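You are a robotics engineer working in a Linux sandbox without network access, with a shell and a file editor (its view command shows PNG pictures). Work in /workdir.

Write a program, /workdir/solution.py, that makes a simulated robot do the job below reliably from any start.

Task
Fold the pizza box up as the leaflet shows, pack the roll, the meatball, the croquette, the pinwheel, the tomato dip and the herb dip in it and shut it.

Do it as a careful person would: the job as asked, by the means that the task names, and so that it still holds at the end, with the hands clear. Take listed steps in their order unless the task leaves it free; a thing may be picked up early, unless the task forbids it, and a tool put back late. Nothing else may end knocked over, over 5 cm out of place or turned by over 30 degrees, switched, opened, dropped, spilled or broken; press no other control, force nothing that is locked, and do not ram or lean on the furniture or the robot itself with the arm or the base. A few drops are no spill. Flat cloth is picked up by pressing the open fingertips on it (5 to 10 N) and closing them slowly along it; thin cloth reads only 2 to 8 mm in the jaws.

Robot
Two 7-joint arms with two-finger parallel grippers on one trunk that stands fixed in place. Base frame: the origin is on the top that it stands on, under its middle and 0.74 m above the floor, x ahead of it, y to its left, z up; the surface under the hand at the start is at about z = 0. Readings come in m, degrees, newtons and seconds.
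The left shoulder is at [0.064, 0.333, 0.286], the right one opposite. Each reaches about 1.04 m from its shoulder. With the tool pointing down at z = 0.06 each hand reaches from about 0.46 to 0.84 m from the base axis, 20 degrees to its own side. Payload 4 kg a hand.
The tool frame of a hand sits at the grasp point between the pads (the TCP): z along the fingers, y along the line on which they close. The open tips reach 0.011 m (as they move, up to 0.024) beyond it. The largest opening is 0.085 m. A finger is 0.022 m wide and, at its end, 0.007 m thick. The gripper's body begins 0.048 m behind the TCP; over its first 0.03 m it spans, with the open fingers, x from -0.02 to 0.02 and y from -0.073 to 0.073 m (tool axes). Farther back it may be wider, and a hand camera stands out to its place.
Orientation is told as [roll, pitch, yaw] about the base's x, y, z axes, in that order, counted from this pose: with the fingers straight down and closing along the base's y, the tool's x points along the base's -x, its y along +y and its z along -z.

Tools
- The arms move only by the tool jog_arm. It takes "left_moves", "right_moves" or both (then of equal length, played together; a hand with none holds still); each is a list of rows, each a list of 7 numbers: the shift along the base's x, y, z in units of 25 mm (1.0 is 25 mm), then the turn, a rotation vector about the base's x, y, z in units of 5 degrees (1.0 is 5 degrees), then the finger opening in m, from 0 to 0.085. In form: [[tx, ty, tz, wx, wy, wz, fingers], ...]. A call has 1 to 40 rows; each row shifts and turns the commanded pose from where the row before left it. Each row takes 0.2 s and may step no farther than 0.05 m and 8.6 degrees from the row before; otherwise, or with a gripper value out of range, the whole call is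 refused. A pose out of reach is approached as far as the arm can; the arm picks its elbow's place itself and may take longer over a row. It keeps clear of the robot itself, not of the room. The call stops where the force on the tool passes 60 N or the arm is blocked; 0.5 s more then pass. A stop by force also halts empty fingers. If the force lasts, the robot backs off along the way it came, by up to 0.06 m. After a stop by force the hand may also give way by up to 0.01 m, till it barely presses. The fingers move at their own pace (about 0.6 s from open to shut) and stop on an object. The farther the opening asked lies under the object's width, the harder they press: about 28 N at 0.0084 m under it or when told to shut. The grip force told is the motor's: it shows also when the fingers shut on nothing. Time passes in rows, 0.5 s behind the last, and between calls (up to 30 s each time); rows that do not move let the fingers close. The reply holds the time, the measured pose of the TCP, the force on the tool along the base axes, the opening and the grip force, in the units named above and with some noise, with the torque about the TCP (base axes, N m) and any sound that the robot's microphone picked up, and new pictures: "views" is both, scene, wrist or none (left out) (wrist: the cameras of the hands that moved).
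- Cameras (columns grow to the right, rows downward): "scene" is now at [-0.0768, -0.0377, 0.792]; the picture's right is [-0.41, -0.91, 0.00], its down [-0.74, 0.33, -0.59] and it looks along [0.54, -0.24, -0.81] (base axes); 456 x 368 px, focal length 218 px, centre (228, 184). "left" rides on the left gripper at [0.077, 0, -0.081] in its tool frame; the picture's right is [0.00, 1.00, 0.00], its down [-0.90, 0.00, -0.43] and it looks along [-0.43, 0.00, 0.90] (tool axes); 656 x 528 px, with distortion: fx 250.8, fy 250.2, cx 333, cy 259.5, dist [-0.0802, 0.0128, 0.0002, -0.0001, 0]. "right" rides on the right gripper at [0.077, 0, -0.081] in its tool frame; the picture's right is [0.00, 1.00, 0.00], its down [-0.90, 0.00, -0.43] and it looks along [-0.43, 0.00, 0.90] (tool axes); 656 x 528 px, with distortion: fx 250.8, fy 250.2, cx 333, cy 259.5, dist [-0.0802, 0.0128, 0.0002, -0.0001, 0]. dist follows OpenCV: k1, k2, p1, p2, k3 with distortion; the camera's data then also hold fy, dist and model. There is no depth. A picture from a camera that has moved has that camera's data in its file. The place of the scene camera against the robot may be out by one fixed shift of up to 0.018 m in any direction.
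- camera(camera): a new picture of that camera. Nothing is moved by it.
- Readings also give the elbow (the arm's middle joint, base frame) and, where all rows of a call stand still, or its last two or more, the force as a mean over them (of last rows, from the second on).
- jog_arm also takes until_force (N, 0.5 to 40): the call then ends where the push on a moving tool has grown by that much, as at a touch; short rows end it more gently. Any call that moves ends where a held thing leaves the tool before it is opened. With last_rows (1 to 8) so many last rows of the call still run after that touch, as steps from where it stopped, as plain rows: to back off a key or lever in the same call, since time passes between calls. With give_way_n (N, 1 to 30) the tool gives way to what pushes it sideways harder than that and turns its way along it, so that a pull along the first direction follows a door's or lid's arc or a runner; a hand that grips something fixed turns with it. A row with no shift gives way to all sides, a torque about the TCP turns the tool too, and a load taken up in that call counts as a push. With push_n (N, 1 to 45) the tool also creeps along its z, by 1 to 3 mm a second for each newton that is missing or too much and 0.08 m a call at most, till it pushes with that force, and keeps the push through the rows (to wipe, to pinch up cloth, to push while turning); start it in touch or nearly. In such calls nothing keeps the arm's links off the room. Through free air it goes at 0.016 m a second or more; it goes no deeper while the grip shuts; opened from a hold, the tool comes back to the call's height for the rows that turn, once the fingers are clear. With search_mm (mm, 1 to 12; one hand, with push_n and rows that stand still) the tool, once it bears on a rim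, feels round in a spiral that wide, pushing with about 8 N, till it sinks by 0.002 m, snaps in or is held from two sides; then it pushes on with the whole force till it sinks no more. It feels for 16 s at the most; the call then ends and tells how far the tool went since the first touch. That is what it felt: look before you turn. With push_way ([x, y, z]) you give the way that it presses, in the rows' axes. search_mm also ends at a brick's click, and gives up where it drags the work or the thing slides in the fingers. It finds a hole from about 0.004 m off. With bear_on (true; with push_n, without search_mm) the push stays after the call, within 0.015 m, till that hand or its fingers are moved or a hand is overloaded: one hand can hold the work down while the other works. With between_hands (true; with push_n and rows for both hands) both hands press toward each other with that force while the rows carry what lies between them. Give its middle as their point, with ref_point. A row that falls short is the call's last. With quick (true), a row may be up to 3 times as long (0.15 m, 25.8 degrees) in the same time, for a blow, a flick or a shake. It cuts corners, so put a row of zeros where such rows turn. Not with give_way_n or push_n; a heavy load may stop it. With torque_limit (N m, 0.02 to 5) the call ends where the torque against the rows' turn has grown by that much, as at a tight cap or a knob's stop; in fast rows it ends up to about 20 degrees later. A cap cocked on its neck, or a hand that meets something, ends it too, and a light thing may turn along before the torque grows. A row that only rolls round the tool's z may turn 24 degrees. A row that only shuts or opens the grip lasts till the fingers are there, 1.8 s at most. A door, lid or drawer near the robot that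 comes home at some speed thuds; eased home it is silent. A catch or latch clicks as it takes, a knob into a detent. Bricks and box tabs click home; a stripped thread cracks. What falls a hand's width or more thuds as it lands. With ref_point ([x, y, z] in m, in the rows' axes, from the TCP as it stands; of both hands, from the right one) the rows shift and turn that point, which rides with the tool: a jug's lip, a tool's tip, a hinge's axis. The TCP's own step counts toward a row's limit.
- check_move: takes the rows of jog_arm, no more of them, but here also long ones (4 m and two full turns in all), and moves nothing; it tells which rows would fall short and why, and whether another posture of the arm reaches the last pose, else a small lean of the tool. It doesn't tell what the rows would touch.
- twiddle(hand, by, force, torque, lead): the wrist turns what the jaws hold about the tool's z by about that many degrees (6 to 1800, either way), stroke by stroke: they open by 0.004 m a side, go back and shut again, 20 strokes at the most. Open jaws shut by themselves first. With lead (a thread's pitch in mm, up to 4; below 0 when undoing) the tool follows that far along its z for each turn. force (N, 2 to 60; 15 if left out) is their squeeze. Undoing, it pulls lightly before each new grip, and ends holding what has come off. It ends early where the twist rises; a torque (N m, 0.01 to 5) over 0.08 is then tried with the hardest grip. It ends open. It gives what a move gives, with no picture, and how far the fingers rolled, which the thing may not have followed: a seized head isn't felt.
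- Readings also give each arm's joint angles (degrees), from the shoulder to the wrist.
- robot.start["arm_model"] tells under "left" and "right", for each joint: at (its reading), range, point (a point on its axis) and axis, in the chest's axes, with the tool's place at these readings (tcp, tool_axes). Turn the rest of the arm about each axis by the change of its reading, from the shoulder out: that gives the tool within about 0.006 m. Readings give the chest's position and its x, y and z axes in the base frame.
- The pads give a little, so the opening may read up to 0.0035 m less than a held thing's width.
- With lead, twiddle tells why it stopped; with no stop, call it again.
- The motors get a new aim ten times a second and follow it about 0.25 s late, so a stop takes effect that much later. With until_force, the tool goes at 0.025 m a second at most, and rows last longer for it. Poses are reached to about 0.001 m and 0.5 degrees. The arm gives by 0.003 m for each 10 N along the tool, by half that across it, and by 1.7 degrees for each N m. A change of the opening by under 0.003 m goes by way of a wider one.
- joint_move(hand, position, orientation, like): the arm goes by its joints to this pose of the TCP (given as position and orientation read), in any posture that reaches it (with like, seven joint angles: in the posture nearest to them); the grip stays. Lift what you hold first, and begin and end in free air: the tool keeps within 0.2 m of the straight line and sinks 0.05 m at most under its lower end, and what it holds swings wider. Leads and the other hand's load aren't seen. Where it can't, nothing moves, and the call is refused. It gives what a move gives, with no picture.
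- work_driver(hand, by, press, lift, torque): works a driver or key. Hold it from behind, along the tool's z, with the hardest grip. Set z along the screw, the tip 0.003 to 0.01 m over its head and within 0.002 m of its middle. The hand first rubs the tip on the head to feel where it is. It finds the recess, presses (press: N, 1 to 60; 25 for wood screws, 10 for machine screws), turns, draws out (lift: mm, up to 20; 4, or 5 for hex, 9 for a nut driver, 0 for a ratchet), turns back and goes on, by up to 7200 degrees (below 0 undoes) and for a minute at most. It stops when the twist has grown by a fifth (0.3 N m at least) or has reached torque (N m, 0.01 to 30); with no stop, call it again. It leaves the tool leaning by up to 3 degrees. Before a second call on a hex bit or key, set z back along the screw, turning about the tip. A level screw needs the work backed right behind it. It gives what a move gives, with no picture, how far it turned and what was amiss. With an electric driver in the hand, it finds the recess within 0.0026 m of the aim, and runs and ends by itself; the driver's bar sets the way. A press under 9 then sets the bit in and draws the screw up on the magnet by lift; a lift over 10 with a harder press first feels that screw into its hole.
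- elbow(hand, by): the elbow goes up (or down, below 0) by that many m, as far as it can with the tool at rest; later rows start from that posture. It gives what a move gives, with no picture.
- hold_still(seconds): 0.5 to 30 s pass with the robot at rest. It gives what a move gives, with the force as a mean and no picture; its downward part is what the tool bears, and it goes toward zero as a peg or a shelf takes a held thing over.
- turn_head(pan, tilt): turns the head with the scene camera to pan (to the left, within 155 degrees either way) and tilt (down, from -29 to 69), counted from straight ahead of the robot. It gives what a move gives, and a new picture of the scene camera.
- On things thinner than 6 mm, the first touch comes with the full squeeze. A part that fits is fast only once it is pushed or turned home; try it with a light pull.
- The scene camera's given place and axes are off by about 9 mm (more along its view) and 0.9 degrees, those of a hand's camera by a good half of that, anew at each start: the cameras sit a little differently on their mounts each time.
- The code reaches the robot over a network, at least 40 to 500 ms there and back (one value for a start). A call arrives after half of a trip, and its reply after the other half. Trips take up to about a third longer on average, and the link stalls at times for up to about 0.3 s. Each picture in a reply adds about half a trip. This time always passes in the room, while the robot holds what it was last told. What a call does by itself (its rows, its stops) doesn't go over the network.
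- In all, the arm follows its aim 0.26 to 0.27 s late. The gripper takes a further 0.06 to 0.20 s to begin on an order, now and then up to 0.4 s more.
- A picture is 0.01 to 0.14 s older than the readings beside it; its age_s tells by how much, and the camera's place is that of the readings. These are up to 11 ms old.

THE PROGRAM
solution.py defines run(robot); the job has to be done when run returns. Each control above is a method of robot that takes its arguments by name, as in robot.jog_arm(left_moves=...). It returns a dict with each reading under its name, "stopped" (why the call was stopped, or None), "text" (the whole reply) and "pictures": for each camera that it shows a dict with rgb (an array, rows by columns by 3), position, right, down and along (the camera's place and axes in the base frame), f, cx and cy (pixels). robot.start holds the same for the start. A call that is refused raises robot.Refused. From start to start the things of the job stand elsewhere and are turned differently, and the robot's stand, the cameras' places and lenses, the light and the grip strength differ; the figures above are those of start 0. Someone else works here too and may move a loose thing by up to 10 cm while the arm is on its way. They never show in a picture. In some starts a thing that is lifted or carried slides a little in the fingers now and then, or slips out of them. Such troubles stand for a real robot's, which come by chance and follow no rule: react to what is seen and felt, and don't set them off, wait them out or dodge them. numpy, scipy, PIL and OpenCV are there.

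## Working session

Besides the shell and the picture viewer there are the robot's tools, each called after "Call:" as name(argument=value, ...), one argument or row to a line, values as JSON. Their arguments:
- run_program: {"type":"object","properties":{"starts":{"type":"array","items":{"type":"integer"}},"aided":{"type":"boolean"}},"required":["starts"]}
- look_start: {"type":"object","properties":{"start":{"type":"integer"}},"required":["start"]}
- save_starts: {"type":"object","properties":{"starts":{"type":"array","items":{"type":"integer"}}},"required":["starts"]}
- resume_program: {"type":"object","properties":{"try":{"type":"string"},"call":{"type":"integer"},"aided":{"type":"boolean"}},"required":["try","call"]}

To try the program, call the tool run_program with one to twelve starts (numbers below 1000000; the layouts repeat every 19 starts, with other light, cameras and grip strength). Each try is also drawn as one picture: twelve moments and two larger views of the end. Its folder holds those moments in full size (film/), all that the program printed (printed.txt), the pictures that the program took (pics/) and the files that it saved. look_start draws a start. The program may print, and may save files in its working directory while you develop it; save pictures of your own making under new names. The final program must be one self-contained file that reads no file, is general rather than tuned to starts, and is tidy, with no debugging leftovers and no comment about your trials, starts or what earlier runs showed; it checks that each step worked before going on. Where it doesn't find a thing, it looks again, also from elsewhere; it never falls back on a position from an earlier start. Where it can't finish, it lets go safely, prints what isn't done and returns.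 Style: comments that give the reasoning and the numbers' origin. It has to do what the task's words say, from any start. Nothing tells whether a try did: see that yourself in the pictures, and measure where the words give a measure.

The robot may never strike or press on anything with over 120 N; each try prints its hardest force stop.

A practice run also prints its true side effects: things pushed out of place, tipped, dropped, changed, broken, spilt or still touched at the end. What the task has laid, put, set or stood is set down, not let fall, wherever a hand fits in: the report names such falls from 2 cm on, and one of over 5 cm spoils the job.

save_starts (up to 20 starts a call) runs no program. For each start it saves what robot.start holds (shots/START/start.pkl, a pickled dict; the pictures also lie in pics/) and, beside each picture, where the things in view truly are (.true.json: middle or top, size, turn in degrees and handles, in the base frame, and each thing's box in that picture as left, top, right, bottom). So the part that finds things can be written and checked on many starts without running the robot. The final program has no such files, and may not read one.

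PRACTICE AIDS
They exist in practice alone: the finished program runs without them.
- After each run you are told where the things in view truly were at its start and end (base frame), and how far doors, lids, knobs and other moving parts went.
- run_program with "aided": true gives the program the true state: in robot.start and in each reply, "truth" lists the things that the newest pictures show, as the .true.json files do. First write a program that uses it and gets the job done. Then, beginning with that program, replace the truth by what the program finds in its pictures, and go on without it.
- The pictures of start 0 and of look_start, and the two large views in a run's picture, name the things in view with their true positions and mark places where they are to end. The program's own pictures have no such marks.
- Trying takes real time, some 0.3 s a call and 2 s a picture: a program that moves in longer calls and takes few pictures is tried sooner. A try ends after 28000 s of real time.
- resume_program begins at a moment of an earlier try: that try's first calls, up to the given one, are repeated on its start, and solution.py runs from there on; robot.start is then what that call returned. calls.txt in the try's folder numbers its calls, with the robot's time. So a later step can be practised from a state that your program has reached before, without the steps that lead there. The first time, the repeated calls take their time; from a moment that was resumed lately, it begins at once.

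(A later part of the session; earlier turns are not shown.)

```bash
cd /workdir && cat src/a_geometry.py src/b_arms.py
```

```text
"""Fold a pizza box from its flat blank, pack six things in it and shut it.

Lengths are in mm, angles in degrees and forces in N throughout.
"""
import itertools
import re
from collections import namedtuple

import cv2
import numpy as np
from scipy import ndimage, sparse
from scipy.linalg import block_diag
from scipy.optimize import linear_sum_assignment
from scipy.sparse.csgraph import dijkstra
from scipy.spatial.transform import Rotation


class Failed(Exception):
    """A step did not work."""


class Blocked(Failed):
    """There is no free way for an arm."""


# ---------------------------------------------------------------- geometry

HANDS = ("left", "right")
OTHER = {"left": "right", "right": "left"}
OPEN = 85.0
X, Y, Z = np.eye(3)

# tip: the point midway between the fingertips' ends; R: the tool's axes; w: the opening.
# The fields may also be arrays that hold many poses.
Pose = namedtuple("Pose", "tip R w")


def vec(*values):
    return np.array(values, float)


def sind(angle):
    return np.sin(np.radians(angle))


def cosd(angle):
    return np.cos(np.radians(angle))


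def dot(a, b):
    return np.einsum("...i,...i", a, b)


def norm(v):
    return np.sqrt(dot(v, v))


def unit(v):
    return v / np.maximum(norm(v), 1e-9)[..., None]


def wrap(angle):
    return (angle + 180) % 360 - 180


def azimuth(v):
    return np.degrees(np.arctan2(v[1], v[0]))


def turn(axis, angle=1.0):
    return Rotation.from_rotvec(np.multiply.outer(angle, axis), degrees=True).as_matrix()


def turn_between(first, second):
    return Rotation.from_matrix(second @ first.T).as_rotvec(degrees=True)


def down(camera, lean=0.0, toward=0.0):
    """Fingers down, the camera on the side `camera`, the wrist leaning to the side `toward`."""
    return turn(vec(-sind(toward), cosd(toward), 0), lean) @ turn(Z, camera) @ np.diag([1.0, -1.0, -1.0])


def tip_reach(w):
    """Fingertips beyond the TCP: 11 open, 24 shut, on the arc of a 57.5 mm link."""
    return np.sqrt(57.5 ** 2 - (w / 2 - 5.5) ** 2) - 33.0


def tcp_of(pose):
    return pose.tip - pose.R[..., 2] * np.asarray(tip_reach(pose.w))[..., None]


def with_opening(pose, w):
    """The same TCP with another opening."""
    return Pose(tcp_of(pose) + pose.R[:, 2] * tip_reach(w), pose.R, w)


def shifted(pose, by):
    return pose._replace(tip=pose.tip + by)


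def raised(pose, z):
    """The pose lifted straight up until the fingertips are at least that high."""
    return shifted(pose, Z * np.maximum(z - pose.tip[..., 2:], 0))


def blend(a, b, t):
    return Pose(a.tip + (b.tip - a.tip) * t, turn(turn_between(a.R, b.R), t) @ a.R, a.w + (b.w - a.w) * t)


def stack(poses):
    return poses if isinstance(poses, Pose) else Pose(*(np.array(field, float) for field in zip(*poses)))


def disc(radius):
    return cv2.getStructuringElement(cv2.MORPH_ELLIPSE, (2 * int(radius) + 1,) * 2)


class Frame:
    """A frame turned about the vertical."""

    def __init__(self, origin=(0, 0), yaw=0.0):
        self.origin = vec(*origin, 0)[:3]
        self.yaw = wrap(yaw)
        self.R = turn(Z, yaw)

    def point(self, local):
        return np.asarray(local, float) @ self.R.T + self.origin

    def local(self, point):
        return (np.asarray(point, float) - self.origin) @ self.R

    def pose(self, tip, R, w=0.0):
        return Pose(self.point(tip), self.R @ R, w)

    def child(self, origin, yaw=0.0):
        return Frame(self.point(vec(*origin, 0)[:3]), self.yaw + yaw)


# ---------------------------------------------------------------- the arms

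# From robot.start["arm_model"] with all joints at zero: a ball shoulder, an elbow and a ball wrist.
UPPER_ARM, FOREARM, WRIST_TO_TCP = 420.8, 314.3, 309.5
SIDE = {"left": 1, "right": -1}
SHOULDER = {hand: vec(60, 330 * SIDE[hand], 285.8) for hand in HANDS}
JOINT_LIMITS = vec(170, 121, 170, 144, 165, 115, 163)

# Balls that cover a hand, as seen by the other hand's camera:
# x, y, the share of the opening that adds to y, z from the TCP when shut, radius.
FINGER_BALLS = np.array([(0, 4, .5, 13, 11), (0, 5, .5, -6, 13), (0, 16, .5, -26, 17),
                         (0, 34, .27, -45, 17), (0, 48, .1, -64, 16)])
HAND_BALLS = np.vstack([FINGER_BALLS, FINGER_BALLS * vec(1, -1, -1, 1, 1),
                        [(0, 0, 0, -68, 30), (0, 0, 0, -100, 41), (77, 0, 0, -92, 30), (55, 0, 0, -125, 25)],
                        [(0, 0, 0, z, 46) for z in (-140, -182, -225, -267, -WRIST_TO_TCP)]])
FOREARM_SHARES = np.linspace(0, 6 / 7, 7)[:, None]
UPPER_ARM_SHARES = np.linspace(.4, .88, 5)[:, None]
RADII = np.r_[HAND_BALLS[:, 4], [48] * len(FOREARM_SHARES), [52] * len(UPPER_ARM_SHARES)]

# Balls (x, y, z, radius) that cover the arms' feet, the head's post with its foot, and the head.
BODY = np.array([(60, 330 * s, z, r) for s in (1, -1)
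                 for z, r in ((0, 50), (45, 50), (90, 50), (135, 50), (180, 50), (230, 55), (286, 66))]
                + [(0, 0, 0, 57), (0, 0, 45, 57), (0, 0, 85, 50), (58, 0, 103, 30), (-100, 0, 790, 100)]
                + [(-5 - .14 * h, 0, 100 + h, 30) for h in range(0, 640, 40)], float)


def hand_balls(pose):
    x, y, share, z, _ = HAND_BALLS.T
    w = np.asarray(pose.w)[..., None]
    pulled_back = (tip_reach(0) - tip_reach(w)) * np.abs(2 * share)
    local = np.stack(np.broadcast_arrays(x, y + share * w, z - pulled_back), -1)
    return tcp_of(pose)[..., None, :] + local @ np.swapaxes(pose.R, -1, -2)


def link_balls(hand, elbow, pose):
    """The middles of the balls that cover an arm; their radii are RADII."""
    on_hand = hand_balls(pose)
    elbow, wrist = elbow[..., None, :], on_hand[..., -1:, :]
    return np.concatenate([on_hand, elbow + FOREARM_SHARES * (wrist - elbow),
                           SHOULDER[hand] + UPPER_ARM_SHARES * (elbow - SHOULDER[hand])], -2)


def postures(hand, poses):
    """Joint angles, covering balls and spare reach for each pose, with the elbow straight up."""
    poses = stack(poses)
    shoulder, side, tool = SHOULDER[hand], SIDE[hand], poses.R[..., 2]
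    wrist = tcp_of(poses) - WRIST_TO_TCP * tool
    span, line = norm(wrist - shoulder), unit(wrist - shoulder)
    along = (UPPER_ARM ** 2 - FOREARM ** 2 + span ** 2) / (2 * span)
    off = np.sqrt(np.maximum(UPPER_ARM ** 2 - along ** 2, 1))
    elbow = shoulder + along[..., None] * line + off[..., None] * unit(Z - line * line[..., 2:])
    upper, fore = unit(elbow - shoulder), unit(wrist - elbow)
    hinge, wrist_hinge = unit(np.cross(Z, line)), unit(np.cross(fore, tool))

    def angle(a, b, axis):
        return np.degrees(np.arctan2(dot(np.cross(a, b), axis), dot(a, b)))

    joints = np.stack([-side * angle(Y, hinge, Z), angle(Z, upper, hinge), 0 * span, angle(upper, fore, hinge),
                       side * angle(hinge, wrist_hinge, fore), angle(fore, tool, wrist_hinge),
                       side * angle(wrist_hinge, -poses.R[..., 1], tool)], -1)
    return joints, link_balls(hand, elbow, poses), UPPER_ARM + FOREARM - span


def arm_at(hand, joints, w):
    """Forward kinematics: the elbow's place and the hand's pose."""
    q = joints * vec(-SIDE[hand], 1, SIDE[hand], 1, SIDE[hand], 1, SIDE[hand]) + vec(0, 0, 0, 0, 0, 0, 180)
    upper = Rotation.from_euler("ZY", q[..., :2], degrees=True).as_matrix()
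    fore = upper @ Rotation.from_euler("ZY", q[..., 2:4], degrees=True).as_matrix()
    tool = fore @ Rotation.from_euler("ZYZ", q[..., 4:], degrees=True).as_matrix()
    elbow = SHOULDER[hand] + UPPER_ARM * upper[..., 2]
    tip = elbow + FOREARM * fore[..., 2] + (WRIST_TO_TCP + tip_reach(w)) * tool[..., 2]
    return elbow, Pose(tip, tool, w + 0 * tip[..., 0])


def gaps(balls, obstacles):
    """For each posture's balls, the smallest gap to the obstacle balls (x, y, z, radius)."""
    centres = obstacles[:, :3]
    squares = dot(balls, balls)[..., None] + dot(centres, centres) - 2 * balls @ centres.T
    return ((np.sqrt(np.maximum(squares, 0)) - obstacles[:, 3]).min(-1, initial=999) - RADII[:balls.shape[-2]]).min(-1)


def as_obstacle(balls):
    return np.c_[balls.reshape(-1, 3), np.resize(RADII[:balls.shape[-2]], balls.size // 3)]


def swept(hand, poses):
    """The room that an arm takes up in these poses, as obstacle balls."""
    return as_obstacle(postures(hand, poses)[1])


class Arms:
    """Moves the two arms and keeps track of the poses that they were told."""

    def __init__(self, robot, room):
        self.robot = robot
        self.room = room
        self.reply = robot.start
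        self.told = {hand: self.measured(hand) for hand in HANDS}
        self.clicks = 0
        self.load = None  # While a thing is carried: the hand, the thing's name and the pose where it was taken.

    def measured(self, hand):
        R = Rotation.from_euler("xyz", self.reply[hand + "_orientation"], degrees=True).as_matrix() @ down(180)
        w = self.reply[hand + "_width"] * 1000
        return Pose(np.array(self.reply[hand + "_position"]) * 1000 + R[:, 2] * tip_reach(w), R, w)

    def joints(self, hand):
        return np.array(self.reply[hand + "_joint angles"])

    def force(self, hand):
        return np.array(self.reply[hand + "_contact_force"])

    def elbow(self, hand):
        return np.array(self.reply[hand + "_elbow"]) * 1000

    def balls(self, hand):
        return as_obstacle(link_balls(hand, self.elbow(hand), self.measured(hand)))

    def ease(self, hand, poses, avoid=None, bent=12):
        """For each pose the smallest margin, mm or about as many degrees, to any limit or obstacle."""
        joints, balls, spare = postures(hand, poses)
        margins = [((JOINT_LIMITS - np.abs(joints)) * vec(1, 1, 1, 4, 1, 2, 1)).min(-1),
                   (self.room.clearance(balls) - RADII).min(-1),
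                   # A nearly straight wrist or elbow makes the joints race.
                   2 * (joints[..., 5] - bent), spare - 12]
        return np.min(margins + ([] if avoid is None else [gaps(balls, avoid)]), 0)

    def send(self, paths, **options):
        """One call with a pose for each row. Returns why it stopped, if it did."""
        for hand, path in paths.items():
            options[hand + "_moves"] = [
                np.r_[(tcp_of(pose) - tcp_of(last)) / 25, turn_between(last.R, pose.R) / 5,
                      np.clip(pose.w, 0, OPEN) / 1000].tolist() for last, pose in zip([self.told[hand]] + path, path)]
        self.reply = self.robot.jog_arm(**options)
        self.told.update({hand: path[-1] for hand, path in paths.items()})
        self.clicks += sum(heard.count("click") for heard in re.findall("heard:.*", self.reply["text"]))
        short = "out of reach" in self.reply["text"]
        # Rows count from the commanded pose, which a stop sets back to where the hands are.
        for hand in HANDS if self.reply["stopped"] else paths if short else ():
            self.told[hand] = with_opening(self.measured(hand), self.told[hand].w)
        return self.reply["stopped"] or ("a pose was out of reach" if short else None)

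    def play(self, paths):
        """Go through equally long paths of one pose a row."""
        while any(paths.values()):
            aims = dict(self.told)
            stopped = self.send({hand: path[:40] for hand, path in paths.items()})
            if not stopped:
                paths = {hand: path[40:] for hand, path in paths.items()}
            elif "left the tool" in stopped and not self.load:
                # Card that both fingers touch counts as held, so leaving it ends the call. Go on from there,
                # and let a hand that was pressing take up its push again.
                done = int(re.search(r"row (\d+)", stopped + " row 40").group(1))
                rest = {hand: paths[hand][min(done, len(paths[hand]) - 1):] if hand in paths else [aims[hand]]
                        for hand in HANDS}
                count = max(map(len, rest.values()))
                paths = {hand: [blend(self.told[hand], path[0], t)._replace(w=path[0].w) for t in (.25, .5, .75)]
                         + path + path[-1:] * (count - len(path) + 1) for hand, path in rest.items()}
            else:
                raise Failed("a move was stopped: %s" % stopped)

    def move(self, hand, *poses, pace=25.0, rest=0):
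        """Straight lines that start and end gently, at up to `pace` mm a row."""
        path, last = [], self.told[hand]
        for pose in poses:
            length, angle = norm(pose.tip - last.tip), norm(turn_between(last.R, pose.R))
            count = int(max(1.5 * length / pace, angle / 5, np.sqrt(length / 1.5), np.sqrt(angle))) + 1
            path += [blend(last, pose, t * t * (3 - 2 * t)) for t in np.arange(1, count + 1) / count]
            last = pose
        self.play({hand: path + path[-1:] * rest})

    def trace(self, hand, poses, pace=5.0, rest=2):
        """Through the poses at an even pace, for work in contact. Rows at rest give a mean force."""
        self.trace_both({hand: poses}, pace, rest)

    def creep(self, hand, poses):
        """From pose to pose with a pause at each, since creases take a second to yield."""
        for pose in poses:
            self.trace(hand, [pose], rest=5)

    def trace_both(self, routes, pace=5.0, rest=2):
        paths = {hand: [self.told[hand]] for hand in routes}
        for poses in zip(*routes.values()):
            legs = [(path[-1], pose) for path, pose in zip(paths.values(), poses)]
            count = int(max(max(norm(b.tip - a.tip) / pace, norm(turn_between(a.R, b.R)) / 4) for a, b in legs)) + 1
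            for path, (a, b) in zip(paths.values(), legs):
                path += [blend(a, b, t) for t in np.arange(1, count + 1) / count]
        self.play({hand: path[1:] + path[-1:] * rest for hand, path in paths.items()})

    def grip(self, hand, w):
        """Set the opening with the TCP at rest; returns the opening reached."""
        self.play({hand: [with_opening(self.told[hand], w)] * 3})
        return self.measured(hand).w

    def swing(self, hand, pose):
        """A move by the joints, which ends with the elbow straight up."""
        orientation = Rotation.from_matrix(pose.R @ down(180).T).as_euler("xyz", degrees=True)
        try:
            self.reply = self.robot.joint_move(hand=hand, position=(tcp_of(pose) / 1000).tolist(),
                                               orientation=orientation.tolist(),
                                               like=postures(hand, pose)[0].tolist())
        except self.robot.Refused:
            self.trace(hand, [Pose(*fields) for fields in zip(*self.way(hand, [self.told[hand], pose]))], pace=25)
            return
        self.told[hand] = pose
        if self.reply["stopped"]:
            self.told[hand] = with_opening(self.measured(hand), pose.w)
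            raise Failed("a move was stopped: %s" % self.reply["stopped"])

    @staticmethod
    def way(hand, stops):
        """The poses along joint moves through these stops."""
        joints = postures(hand, stops)[0]
        legs = [np.linspace(a, b, int(np.max(np.abs(b - a) / vec(2, 2, 2, 3, 5, 4, 10))) + 3)[1:]
                for a, b in zip(joints, joints[1:])]
        return arm_at(hand, np.vstack(legs), stops[0].w)[1]

    def travel(self, hand, goals, floor, avoid=()):
        """Go to one of the goals, best the first, with the fingertips over `floor` and clear of the other arm."""
        start = self.told[hand]
        if norm(goals[0].tip - start.tip) + norm(turn_between(start.R, goals[0].R)) < 1:
            return
        avoid = np.vstack([self.balls(OTHER[hand]), *avoid])
        wanted = min(12, self.ease(hand, [start, goals[0]._replace(w=start.w)], avoid).min() - 3)
        random = np.random.default_rng(0)
        best_margin, best = -np.inf, None
        for attempt in range(900):
            # First the direct way, then ever wider detours from both of its ends.
            goal, spread = goals[attempt // 20 % len(goals)]._replace(w=start.w), min(15 + 3 * attempt, 150)
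            detours = [shifted(pose, random.normal(0, spread, 3) * vec(1, 1, 0) * random.uniform()
                               + Z * random.uniform(0, 2 * spread)) for pose in (start, goal)] if attempt else []
            if detours and self.ease(hand, detours, avoid).min() < wanted:
                continue
            way = self.way(hand, [start] + detours + [goal])
            margin = min(self.ease(hand, way, avoid, -90).min(), way.tip[:, 2].min() - floor + 20)
            if margin > best_margin:
                best_margin, best = margin, detours + [goal]
            if margin >= wanted:
                break
        if best_margin < min(wanted, 0):
            raise Blocked("no free way for the %s arm" % hand)
        for pose in best:
            self.swing(hand, pose)
```

```bash
cd /workdir && cat src/c_box.py src/f_room.py src/e_things.py
```

```text
# ---------------------------------------------------------------- the box

CARD = 3.0
Panel = namedtuple("Panel", "parent hinge outward outline")


def symmetric(*half):
    return list(half) + [(-u, v) for u, v in half[::-1]]


# The flat blank, measured in pictures from above. From the middle of its floor u runs to the right and v toward
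# the lid. Each panel has a point on its crease and the direction in which it lies from there.
PANELS = {
    "floor": Panel(None, (0, 0), 0, symmetric((96.5, -78.2), (96.5, 74.7))),
    "front wall": Panel("floor", (0, -78.2), -90, symmetric((98.5, -118.3), (98.5, -78.2))),
    "wall top": Panel("front wall", (0, -118.3), -90, symmetric((93.5, -125), (93.5, -118.3))),
    "inner wall": Panel("wall top", (0, -125), -90,
                        symmetric((36, -163), (37, -166), (69, -166), (70, -163), (90.5, -163), (93.5, -125))),
    "back wall": Panel("floor", (0, 74.7), 90, symmetric((96, 74.7), (96, 114.8))),
    "lid": Panel("back wall", (0, 114.8), 90, symmetric((92, 114.8), (92, 257.6))),
    "flap": Panel("lid", (0, 257.6), 90, symmetric((86, 257.6), (76, 289.5))),
}
for _name, _s in SIDE.items():
    for _part, _parent, _hinge, _outward, _outline in (
            ("side", "floor", (96.5, 0), 90 + 90 * _s, [(96.5, -75), (136, -75), (136, 71.5), (96.5, 71.5)]),
            ("front ear", _name + " side", (117, -75), -90,
             [(100, -126), (125, -126), (134, -107), (134, -75), (100, -75)]),
            ("back ear", _name + " side", (117, 71.5), 90,
             [(100, 71.5), (134, 71.5), (134, 98), (124, 118), (100, 118)]),
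            ("wing", "lid", (92, 198), 90 + 90 * _s,
             [(92, 120.5), (103, 125), (113, 137), (124.5, 157), (124.5, 239), (92, 251.5)])):
        PANELS[_name + " " + _part] = Panel(_parent, (-_s * _hinge[0], _hinge[1]), _outward,
                                            [(-_s * u, v) for u, v in _outline][::-_s])
CREASES = list(PANELS)[1:]


def cut_pattern():
    """The blank as a picture of panel numbers, 2 px a mm, and points along all rims with their outward normals."""
    pattern, rim = np.full((1200, 1200), -1, np.int8), []
    for index, panel in enumerate(PANELS.values()):
        corners = np.array(panel.outline, float)
        cv2.fillPoly(pattern, [np.round(corners * 2 + 600).astype(np.int32)], index)
        for a, b in zip(corners, np.roll(corners, -1, 0)):
            count, way = int(norm(b - a) / 6), unit(b - a)
            rim += [(index, *(a + (b - a) * (k + .5) / count), CARD / 2, way[1], -way[0], 0) for k in range(count)]
    rim = np.array(rim)
    return pattern, rim[:, 0].astype(int), rim[:, 1:4], rim[:, 4:]


PATTERN, RIM_PANEL, RIM, RIM_NORMAL = cut_pattern()


def hangs_on(name, crease):
    return name is not None and (name == crease or hangs_on(PANELS[name].parent, crease))


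MOVED_BY = np.array([[hangs_on(name, crease) for crease in CREASES] for name in PANELS])


class Box(Frame):
    """Where the box stands and how far each crease is folded."""

    def __init__(self, origin=(0, 0), yaw=0.0, folds=None):
        super().__init__(origin, yaw)
        self.folds = {**dict.fromkeys(CREASES, 0.0), **(folds or {})}

    def folded(self, folds):
        return Box(self.origin, self.yaw, {**self.folds, **folds})

    def crease(self, name, along=0.0):
        """A frame on a crease of the flat blank: x points out over the panel, y runs along the crease."""
        return self.child(PANELS[name].hinge, PANELS[name].outward).child((0, along))

    def placements(self):
        """For each panel the turn and shift that take it from the flat blank to where it is."""
        placed = {None: (self.R, self.origin)}
        for name, panel in PANELS.items():
            R, shift = placed[panel.parent]
            hinge = vec(*panel.hinge, CARD / 2)
            fold = turn(vec(sind(panel.outward), -cosd(panel.outward), 0), self.folds.get(name, 0.0))
            placed[name] = (R @ fold, shift + R @ (hinge - fold @ hinge))
        return [np.array(part) for part in zip(*(placed[name] for name in PANELS))]

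    def outlines(self):
        return [np.array([(u, v, CARD / 2) for u, v in panel.outline]) @ R.T + shift
                for panel, R, shift in zip(PANELS.values(), *self.placements())]

    def first_hit(self, eye, rays):
        """After how many of its lengths each ray from the eye first meets card; infinite if it doesn't."""
        R, shift = self.placements()
        eye, way = dot((eye - shift)[:, None], R.transpose(0, 2, 1))[:, None], rays @ R
        nearest = np.full(len(rays), np.inf)
        for level in (0, CARD):
            share = (level - eye[..., 2]) / (way[..., 2] + 1e-9)
            cells = np.clip((eye[..., :2] + share[..., None] * way[..., :2]) * 2 + 600.5, 0, 1199).astype(int)
            hit = (PATTERN[cells[..., 1], cells[..., 0]] == np.arange(len(R))[:, None]) & (share > 0)
            nearest = np.minimum(nearest, np.where(hit, share, np.inf).min(0))
        return nearest

    def mirrored(self, eye, rays):
        """Whether each ray meets the mirror image of raised card in the steel table."""
        heights = -eye[2] - rays[:, 2] * self.first_hit(eye * vec(1, 1, -1), rays * vec(1, 1, -1))
        return np.isfinite(heights) & (heights > 2 * CARD)

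    def at(self, origin, yaw):
        return Box(origin, yaw, self.folds)

    def points(self):
        """Points all over the card and along its rims, under 20 apart."""
        R, shift = self.placements()
        rows, columns = np.nonzero(PATTERN[12::36, 24::36] >= 0)
        index = np.r_[PATTERN[12::36, 24::36][rows, columns], RIM_PANEL[::3]]
        flat = np.vstack([np.c_[columns * 18 - 288, rows * 18 - 294, 0 * rows], RIM[::3]])
        return dot(R[index], flat[:, None]) + shift[index]

    def balls(self, above=48):
        """Balls that cover the card above that height; the walls are 43 high."""
        points = self.points()
        return np.c_[points, np.full(len(points), 6)][points[:, 2] > above]


# ---------------------------------------------------------------- the room

FINE, COARSE = (Grid((-360, -940), (760, 941), cell) for cell in (4, 10))
TALLEST = 290.0  # The leaflets, the tallest things on the table, stand 265 high.
CALM = .02  # Bare table and soft shadows change their brightness by less than this share from cell to cell.


def steepness(view):
    """How fast a view's brightness changes along x and along y of the table; infinite where it can't see."""
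    rgb, clear = view.colours(view.pixels(FINE.points()))
    sharp, soft = (np.array(np.gradient(ndimage.gaussian_filter(np.log(rgb + 15), (blur, blur, 0)), axis=(0, 1)))
                   for blur in (.8, 4))
    # A shadow's soft edge stays as steep when it is blurred.
    slopes = np.minimum(norm(sharp), 1.3 * norm(sharp - soft)) / 3 ** .5
    return np.where(ndimage.binary_erosion(clear, iterations=3), slopes, np.inf).astype(np.float32)


def wide_parts(mask):
    """The parts of a mask that are over 35 wide and larger than a hand."""
    labels = ndimage.label(ndimage.binary_opening(mask, disc(4)))[0]
    return (labels > 0) & (np.bincount(labels.ravel()) * FINE.cell ** 2 > 20000)[labels]


def look_up(field, index):
    return ndimage.map_coordinates(field, np.moveaxis(index, -1, 0).reshape(field.ndim, -1), order=1,
                                   mode="nearest").reshape(index.shape[:-1])


class Room:
    """Where the table is free and how much room the arms have."""

    def __init__(self):
        self.table = np.array([(0, -510), (300, 510)], float)
        self.free = None
        self.set_heights(np.zeros(COARSE.shape))

    def set_heights(self, heights):
        self.heights = heights
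        # A wall may stand at either end of the table. Ahead and behind, the robot was given room to move.
        self.walls = np.array([(-200, min(self.table[0, 1], -510)), np.maximum(self.table[1] + (15, 0), (600, 510))])
        levels = np.arange(0, 900, COARSE.cell, dtype=np.float32)
        solid = levels < heights[..., None]
        self.field = np.full(solid.shape, 200, np.float32)
        for level, layer in zip(levels, np.moveaxis(solid, -1, 0)):
            if layer.any():
                across = ndimage.distance_transform_edt(~layer, COARSE.cell).astype(np.float32)
                np.minimum(self.field, np.hypot(across[..., None], levels - level), self.field)
        for *middle, radius in BODY.astype(np.float32):
            across = norm(COARSE.points(middle[2]) - np.array(middle))
            np.minimum(self.field, np.hypot(across[..., None], levels - middle[2]) - radius, self.field)

    @staticmethod
    def inside(rectangle, points):
        return np.minimum(points[..., :2] - rectangle[0], rectangle[1] - points[..., :2]).min(-1)

    def clearance(self, points):
        """How far points in the air are from walls, the robot's trunk and all that stands on the table."""
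        index = np.concatenate([COARSE.index(points), points[..., 2:] / COARSE.cell], -1)
        return np.minimum(look_up(self.field, index), self.inside(self.walls, points))

    def space(self, points):
        """How far points on the table are from walls and from all that stands there, box and dips apart."""
        return np.minimum(look_up(self.free, FINE.index(points)), self.inside(self.walls, points))

    def survey(self, views, box, things):
        """Map the table. What lies in its plane shows at the same place in all views, and what stands up doesn't."""
        slopes = np.array([steepness(view) for view in views])
        calm_in = norm(np.moveaxis(slopes, 1, -1)) < 1.5 * CALM
        slopes.sort(0)
        slopes = np.take_along_axis(slopes, np.isfinite(slopes).sum(0)[None] // 2, 0)[0]
        calm = np.hypot(*slopes) < CALM

        def around(points, radius):
            return np.any([norm(FINE.points(point[2]) - point) < radius for point in points], 0)

        # The blank and the dips will be moved, and the robot's feet are known. Edges spread by about 14 in the map.
        known = (ndimage.binary_dilation(FINE.paint(box.outlines()), disc(4)) | around(BODY[BODY[:, 2] == 0, :3], 80)
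                 | around([things[name].origin for name in things if not KINDS[name].foot], 50))

        # The table's edges are the nearest straight lines that run right across the map.
        for axis in (0, 1):
            span = (-500, 500) if axis == 0 else self.table[:, 0]
            counted = ~known & (np.abs(FINE.points()[..., 1 - axis] - np.mean(span)) < np.ptp(span) / 2)
            line = (counted & (slopes[axis] > .6 * CALM) & (slopes[1 - axis] < .5 * slopes[axis])).sum(1 - axis)
            gap = (counted & (slopes[axis] < .6 * CALM)).sum(1 - axis)
            edges = FINE.axes[axis][(line > 3 * gap) & (line * FINE.cell > .45 * np.ptp(span))]
            self.table[:, axis] = (edges[edges < box.origin[axis]].max(initial=FINE.axes[axis][0]),
                                   edges[edges > box.origin[axis]].min(initial=FINE.axes[axis][-1]))
        empty = wide_parts(calm | known | (self.inside(self.table, FINE.points()) < 10))
        self.free = (ndimage.distance_transform_edt(empty) - ndimage.distance_transform_edt(~empty) + 1) * FINE.cell

        # Nothing is taller than the lowest line of sight that passes over it and meets bare table.
        free = look_up(self.free, FINE.index(COARSE.points()))
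        taken, levels = free < 3, np.arange(15, TALLEST, 10)
        # A tall thing would be smeared widely over the map, so narrow patches are low.
        heights = taken * np.clip(-8 * ndimage.minimum_filter(free, 11), 15, TALLEST)
        columns = COARSE.points()[taken][:, None] + levels[:, None] * Z
        for view, bare in zip(views, calm_in):
            bare = wide_parts(bare & empty & (self.inside(self.table, FINE.points()) > 0)).astype(np.float32)
            passes = look_up(bare, FINE.index(view.shadow(columns))) > .9
            heights[taken] = np.minimum(heights[taken], np.where(passes, levels, TALLEST).min(1))
        for name in things:
            if KINDS[name].foot:
                # The tray is 11 high and reaches up to 55 from what lies on it.
                heights[taken & (norm(COARSE.points() - things[name].origin) < 75)] = 15
        self.set_heights(ndimage.maximum_filter(heights, footprint=disc(1)))


# ---------------------------------------------------------------- seeing the things to pack

# width: across the grip; length: the other way; foot: height of what it stands on at first;
# level: height of its outline over the table; colour: hue, vividness and lightness, as measured.
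Kind = namedtuple("Kind", "width length foot level paint colour")
KINDS = {
    "tomato dip": Kind(49, 49, 0, 30, "red", (7, 44, 180)),
    "herb dip": Kind(49, 49, 0, 30, "green", (105, 21, 152)),
    "roll": Kind(42, 42, 4, 17, "baked", (40, 43, 153)),
    "meatball": Kind(35, 35, 4, 18, "baked", (25, 53, 71)),
    "croquette": Kind(27, 46, 4, 18, "baked", (36, 74, 144)),
    "pinwheel": Kind(43, 43, 4, 21, "baked", (34, 43, 141)),
}
DIPS = ["tomato dip", "herb dip"]
# The range of hues and the least vividness that count as each paint; card reaches a vividness of about 28.
PAINTS = {"red": (-20, 15, 8), "green": (75, 170, 3), "baked": (14, 55, 30)}


def vividness(rgb):
    return 100 * np.ptp(rgb, axis=-1) / (rgb.max(-1) + rgb.min(-1) + 12)


def blobs(views, grid, paint, level):
    """Patches of a paint, about as large as a dip, that the views agree on. Gives frames, colours and plainness."""
    low, high, least = PAINTS[paint]
    votes, seen, colour = np.zeros(grid.shape), np.zeros(grid.shape), np.zeros(grid.shape + (3,))
    for view in views:
        rgb, clear = view.colours(view.pixels(grid.points(level)))
        # A view counts by how steeply it looks down.
        weight = clear * (view.place[2] / norm(grid.points() - view.place)) ** 4
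        vote = weight * np.clip((vividness(rgb) - least) / 6, 0, 1) * (low < hue(rgb)) * (hue(rgb) < high)
        votes, seen, colour = votes + vote, seen + weight, colour + rgb * vote[..., None]
    share = (votes / (seen + .02)) ** 2
    response = ndimage.gaussian_filter(share, 10 / grid.cell) - ndimage.gaussian_filter(share, 20 / grid.cell)
    found = []
    for cell in zip(*np.nonzero((response > .17) & (response == ndimage.maximum_filter(response, 40 / grid.cell)))):
        offsets = grid.points() - grid.points()[cell]
        weight = share * (norm(offsets) < 30)
        middle = np.average(offsets.reshape(-1, 3), 0, weight.ravel())
        spread = np.cov(offsets.reshape(-1, 3).T, aweights=weight.ravel())
        rgb = colour[norm(offsets) < 12].sum(0) / votes[norm(offsets) < 12].sum()
        found.append((Frame(grid.points()[cell] + middle, azimuth(np.linalg.eigh(spread)[1][:, -1])),
                      vec(hue(rgb), vividness(rgb), rgb.max()), response[cell]))
    return found


def find_things(views, near, allowed):
    """Where things lie: for each name of `near` that is found, a frame at its foot with x along its length.

    `near` gives a point and how far from it the thing is likely to be; `allowed` tells if it can lie at a point.
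    """
    places = {}
    for paint in sorted({KINDS[name].paint for name in near}):
        names = [name for name in near if KINDS[name].paint == paint]
        points, reaches = map(np.array, zip(*(near[name] for name in names)))
        # Someone may have moved a thing by 100.
        grid = Grid(points.min(0) - reaches.max() - 140, points.max(0) + reaches.max() + 140, 1.5 + reaches.max() / 400)
        found = [blob for blob in blobs(views, grid, paint, KINDS[names[0]].level) if allowed(blob[0].origin)]
        costs = np.zeros((len(names), len(found)))
        for (row, name), (column, (frame, colour, plain)) in itertools.product(enumerate(names), enumerate(found)):
            usual = vec(*KINDS[name].colour)
            unlike = norm(np.r_[(colour - usual)[:2] / (4, 10), np.log(colour[2] / usual[2]) / .4]) * (paint == "baked")
            costs[row, column] = unlike + np.clip((norm((frame.origin - points[row])[:2]) - reaches[row]) / 12, 0, 4) - 12 * plain
        for row, column in zip(*linear_sum_assignment(costs)):
            frame = found[column][0]
            places[names[row]] = Frame((*frame.origin[:2], KINDS[names[row]].foot), frame.yaw)
    return places


def pinpoint(view, name, point, others):
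    """A thing's exact place in a close view, by its outline; its mirror image and glare pull its colour aside.

    It is sought within 130 of the point and away from the points `others`. Returns a frame at its foot, or None.
    """
    kind, grid = KINDS[name], Grid(point - 160, point + 160, 1)
    rgb, clear = view.colours(view.pixels(grid.points(kind.level)))
    slopes = np.array(np.gradient(ndimage.gaussian_filter(np.log(rgb + 15), (1, 1, 0)), axis=(0, 1)))
    low, high, least = PAINTS[kind.paint]
    painted = ndimage.gaussian_filter(1.0 * (low < hue(rgb)) * (hue(rgb) < high) * (vividness(rgb) > .6 * least), 8)
    likely = np.minimum(painted, .6) - .6 - norm(grid.points(point[2]) - point) / 1500
    likely[norm(grid.points(point[2]) - point) > 130] = -1
    for other in others:
        likely[norm(grid.points(other[2]) - other) < 25] = -1
    edges = {}
    for bearing in range(0, 180, 10):
        across = norm(slopes[0] * cosd(bearing) + slopes[1] * sind(bearing))
        edges[bearing] = clear * np.tanh(across / .04) * (across / (np.hypot(*norm(slopes)) + 1e-6)) ** 8
    # True outlines score 0.75 and more, chance ones up to about 0.55.
    best, angles = (.6, None), np.arange(0, 360, 10)
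    for yaw in range(0, 180, 6) if kind.length > kind.width else [0]:
        # A circle, or for the croquette a rectangle with round corners. A dip's label is 2.7 inside its rim.
        ring, power = np.c_[cosd(angles), sind(angles)], 2 if kind.length == kind.width else 4
        ring /= np.sum(ring ** power, 1, keepdims=True) ** (1 / power)
        half = vec(kind.length, kind.width) / 2 - 2.7 * (kind.paint != "baked")
        bearings = np.round((azimuth((ring ** (power - 1) / half).T) + yaw) / 10).astype(int) % 18 * 10
        cells = np.round(ring * half @ turn(Z, yaw)[:2, :2].T).astype(int)
        score = likely + np.mean([np.roll(edges[b], -cell, (0, 1)) for b, cell in zip(bearings, cells)], 0)
        if score.max() > best[0]:
            best = score.max(), Frame(grid.points(kind.foot).reshape(-1, 3)[np.argmax(score)], yaw)
    return best[1]
```

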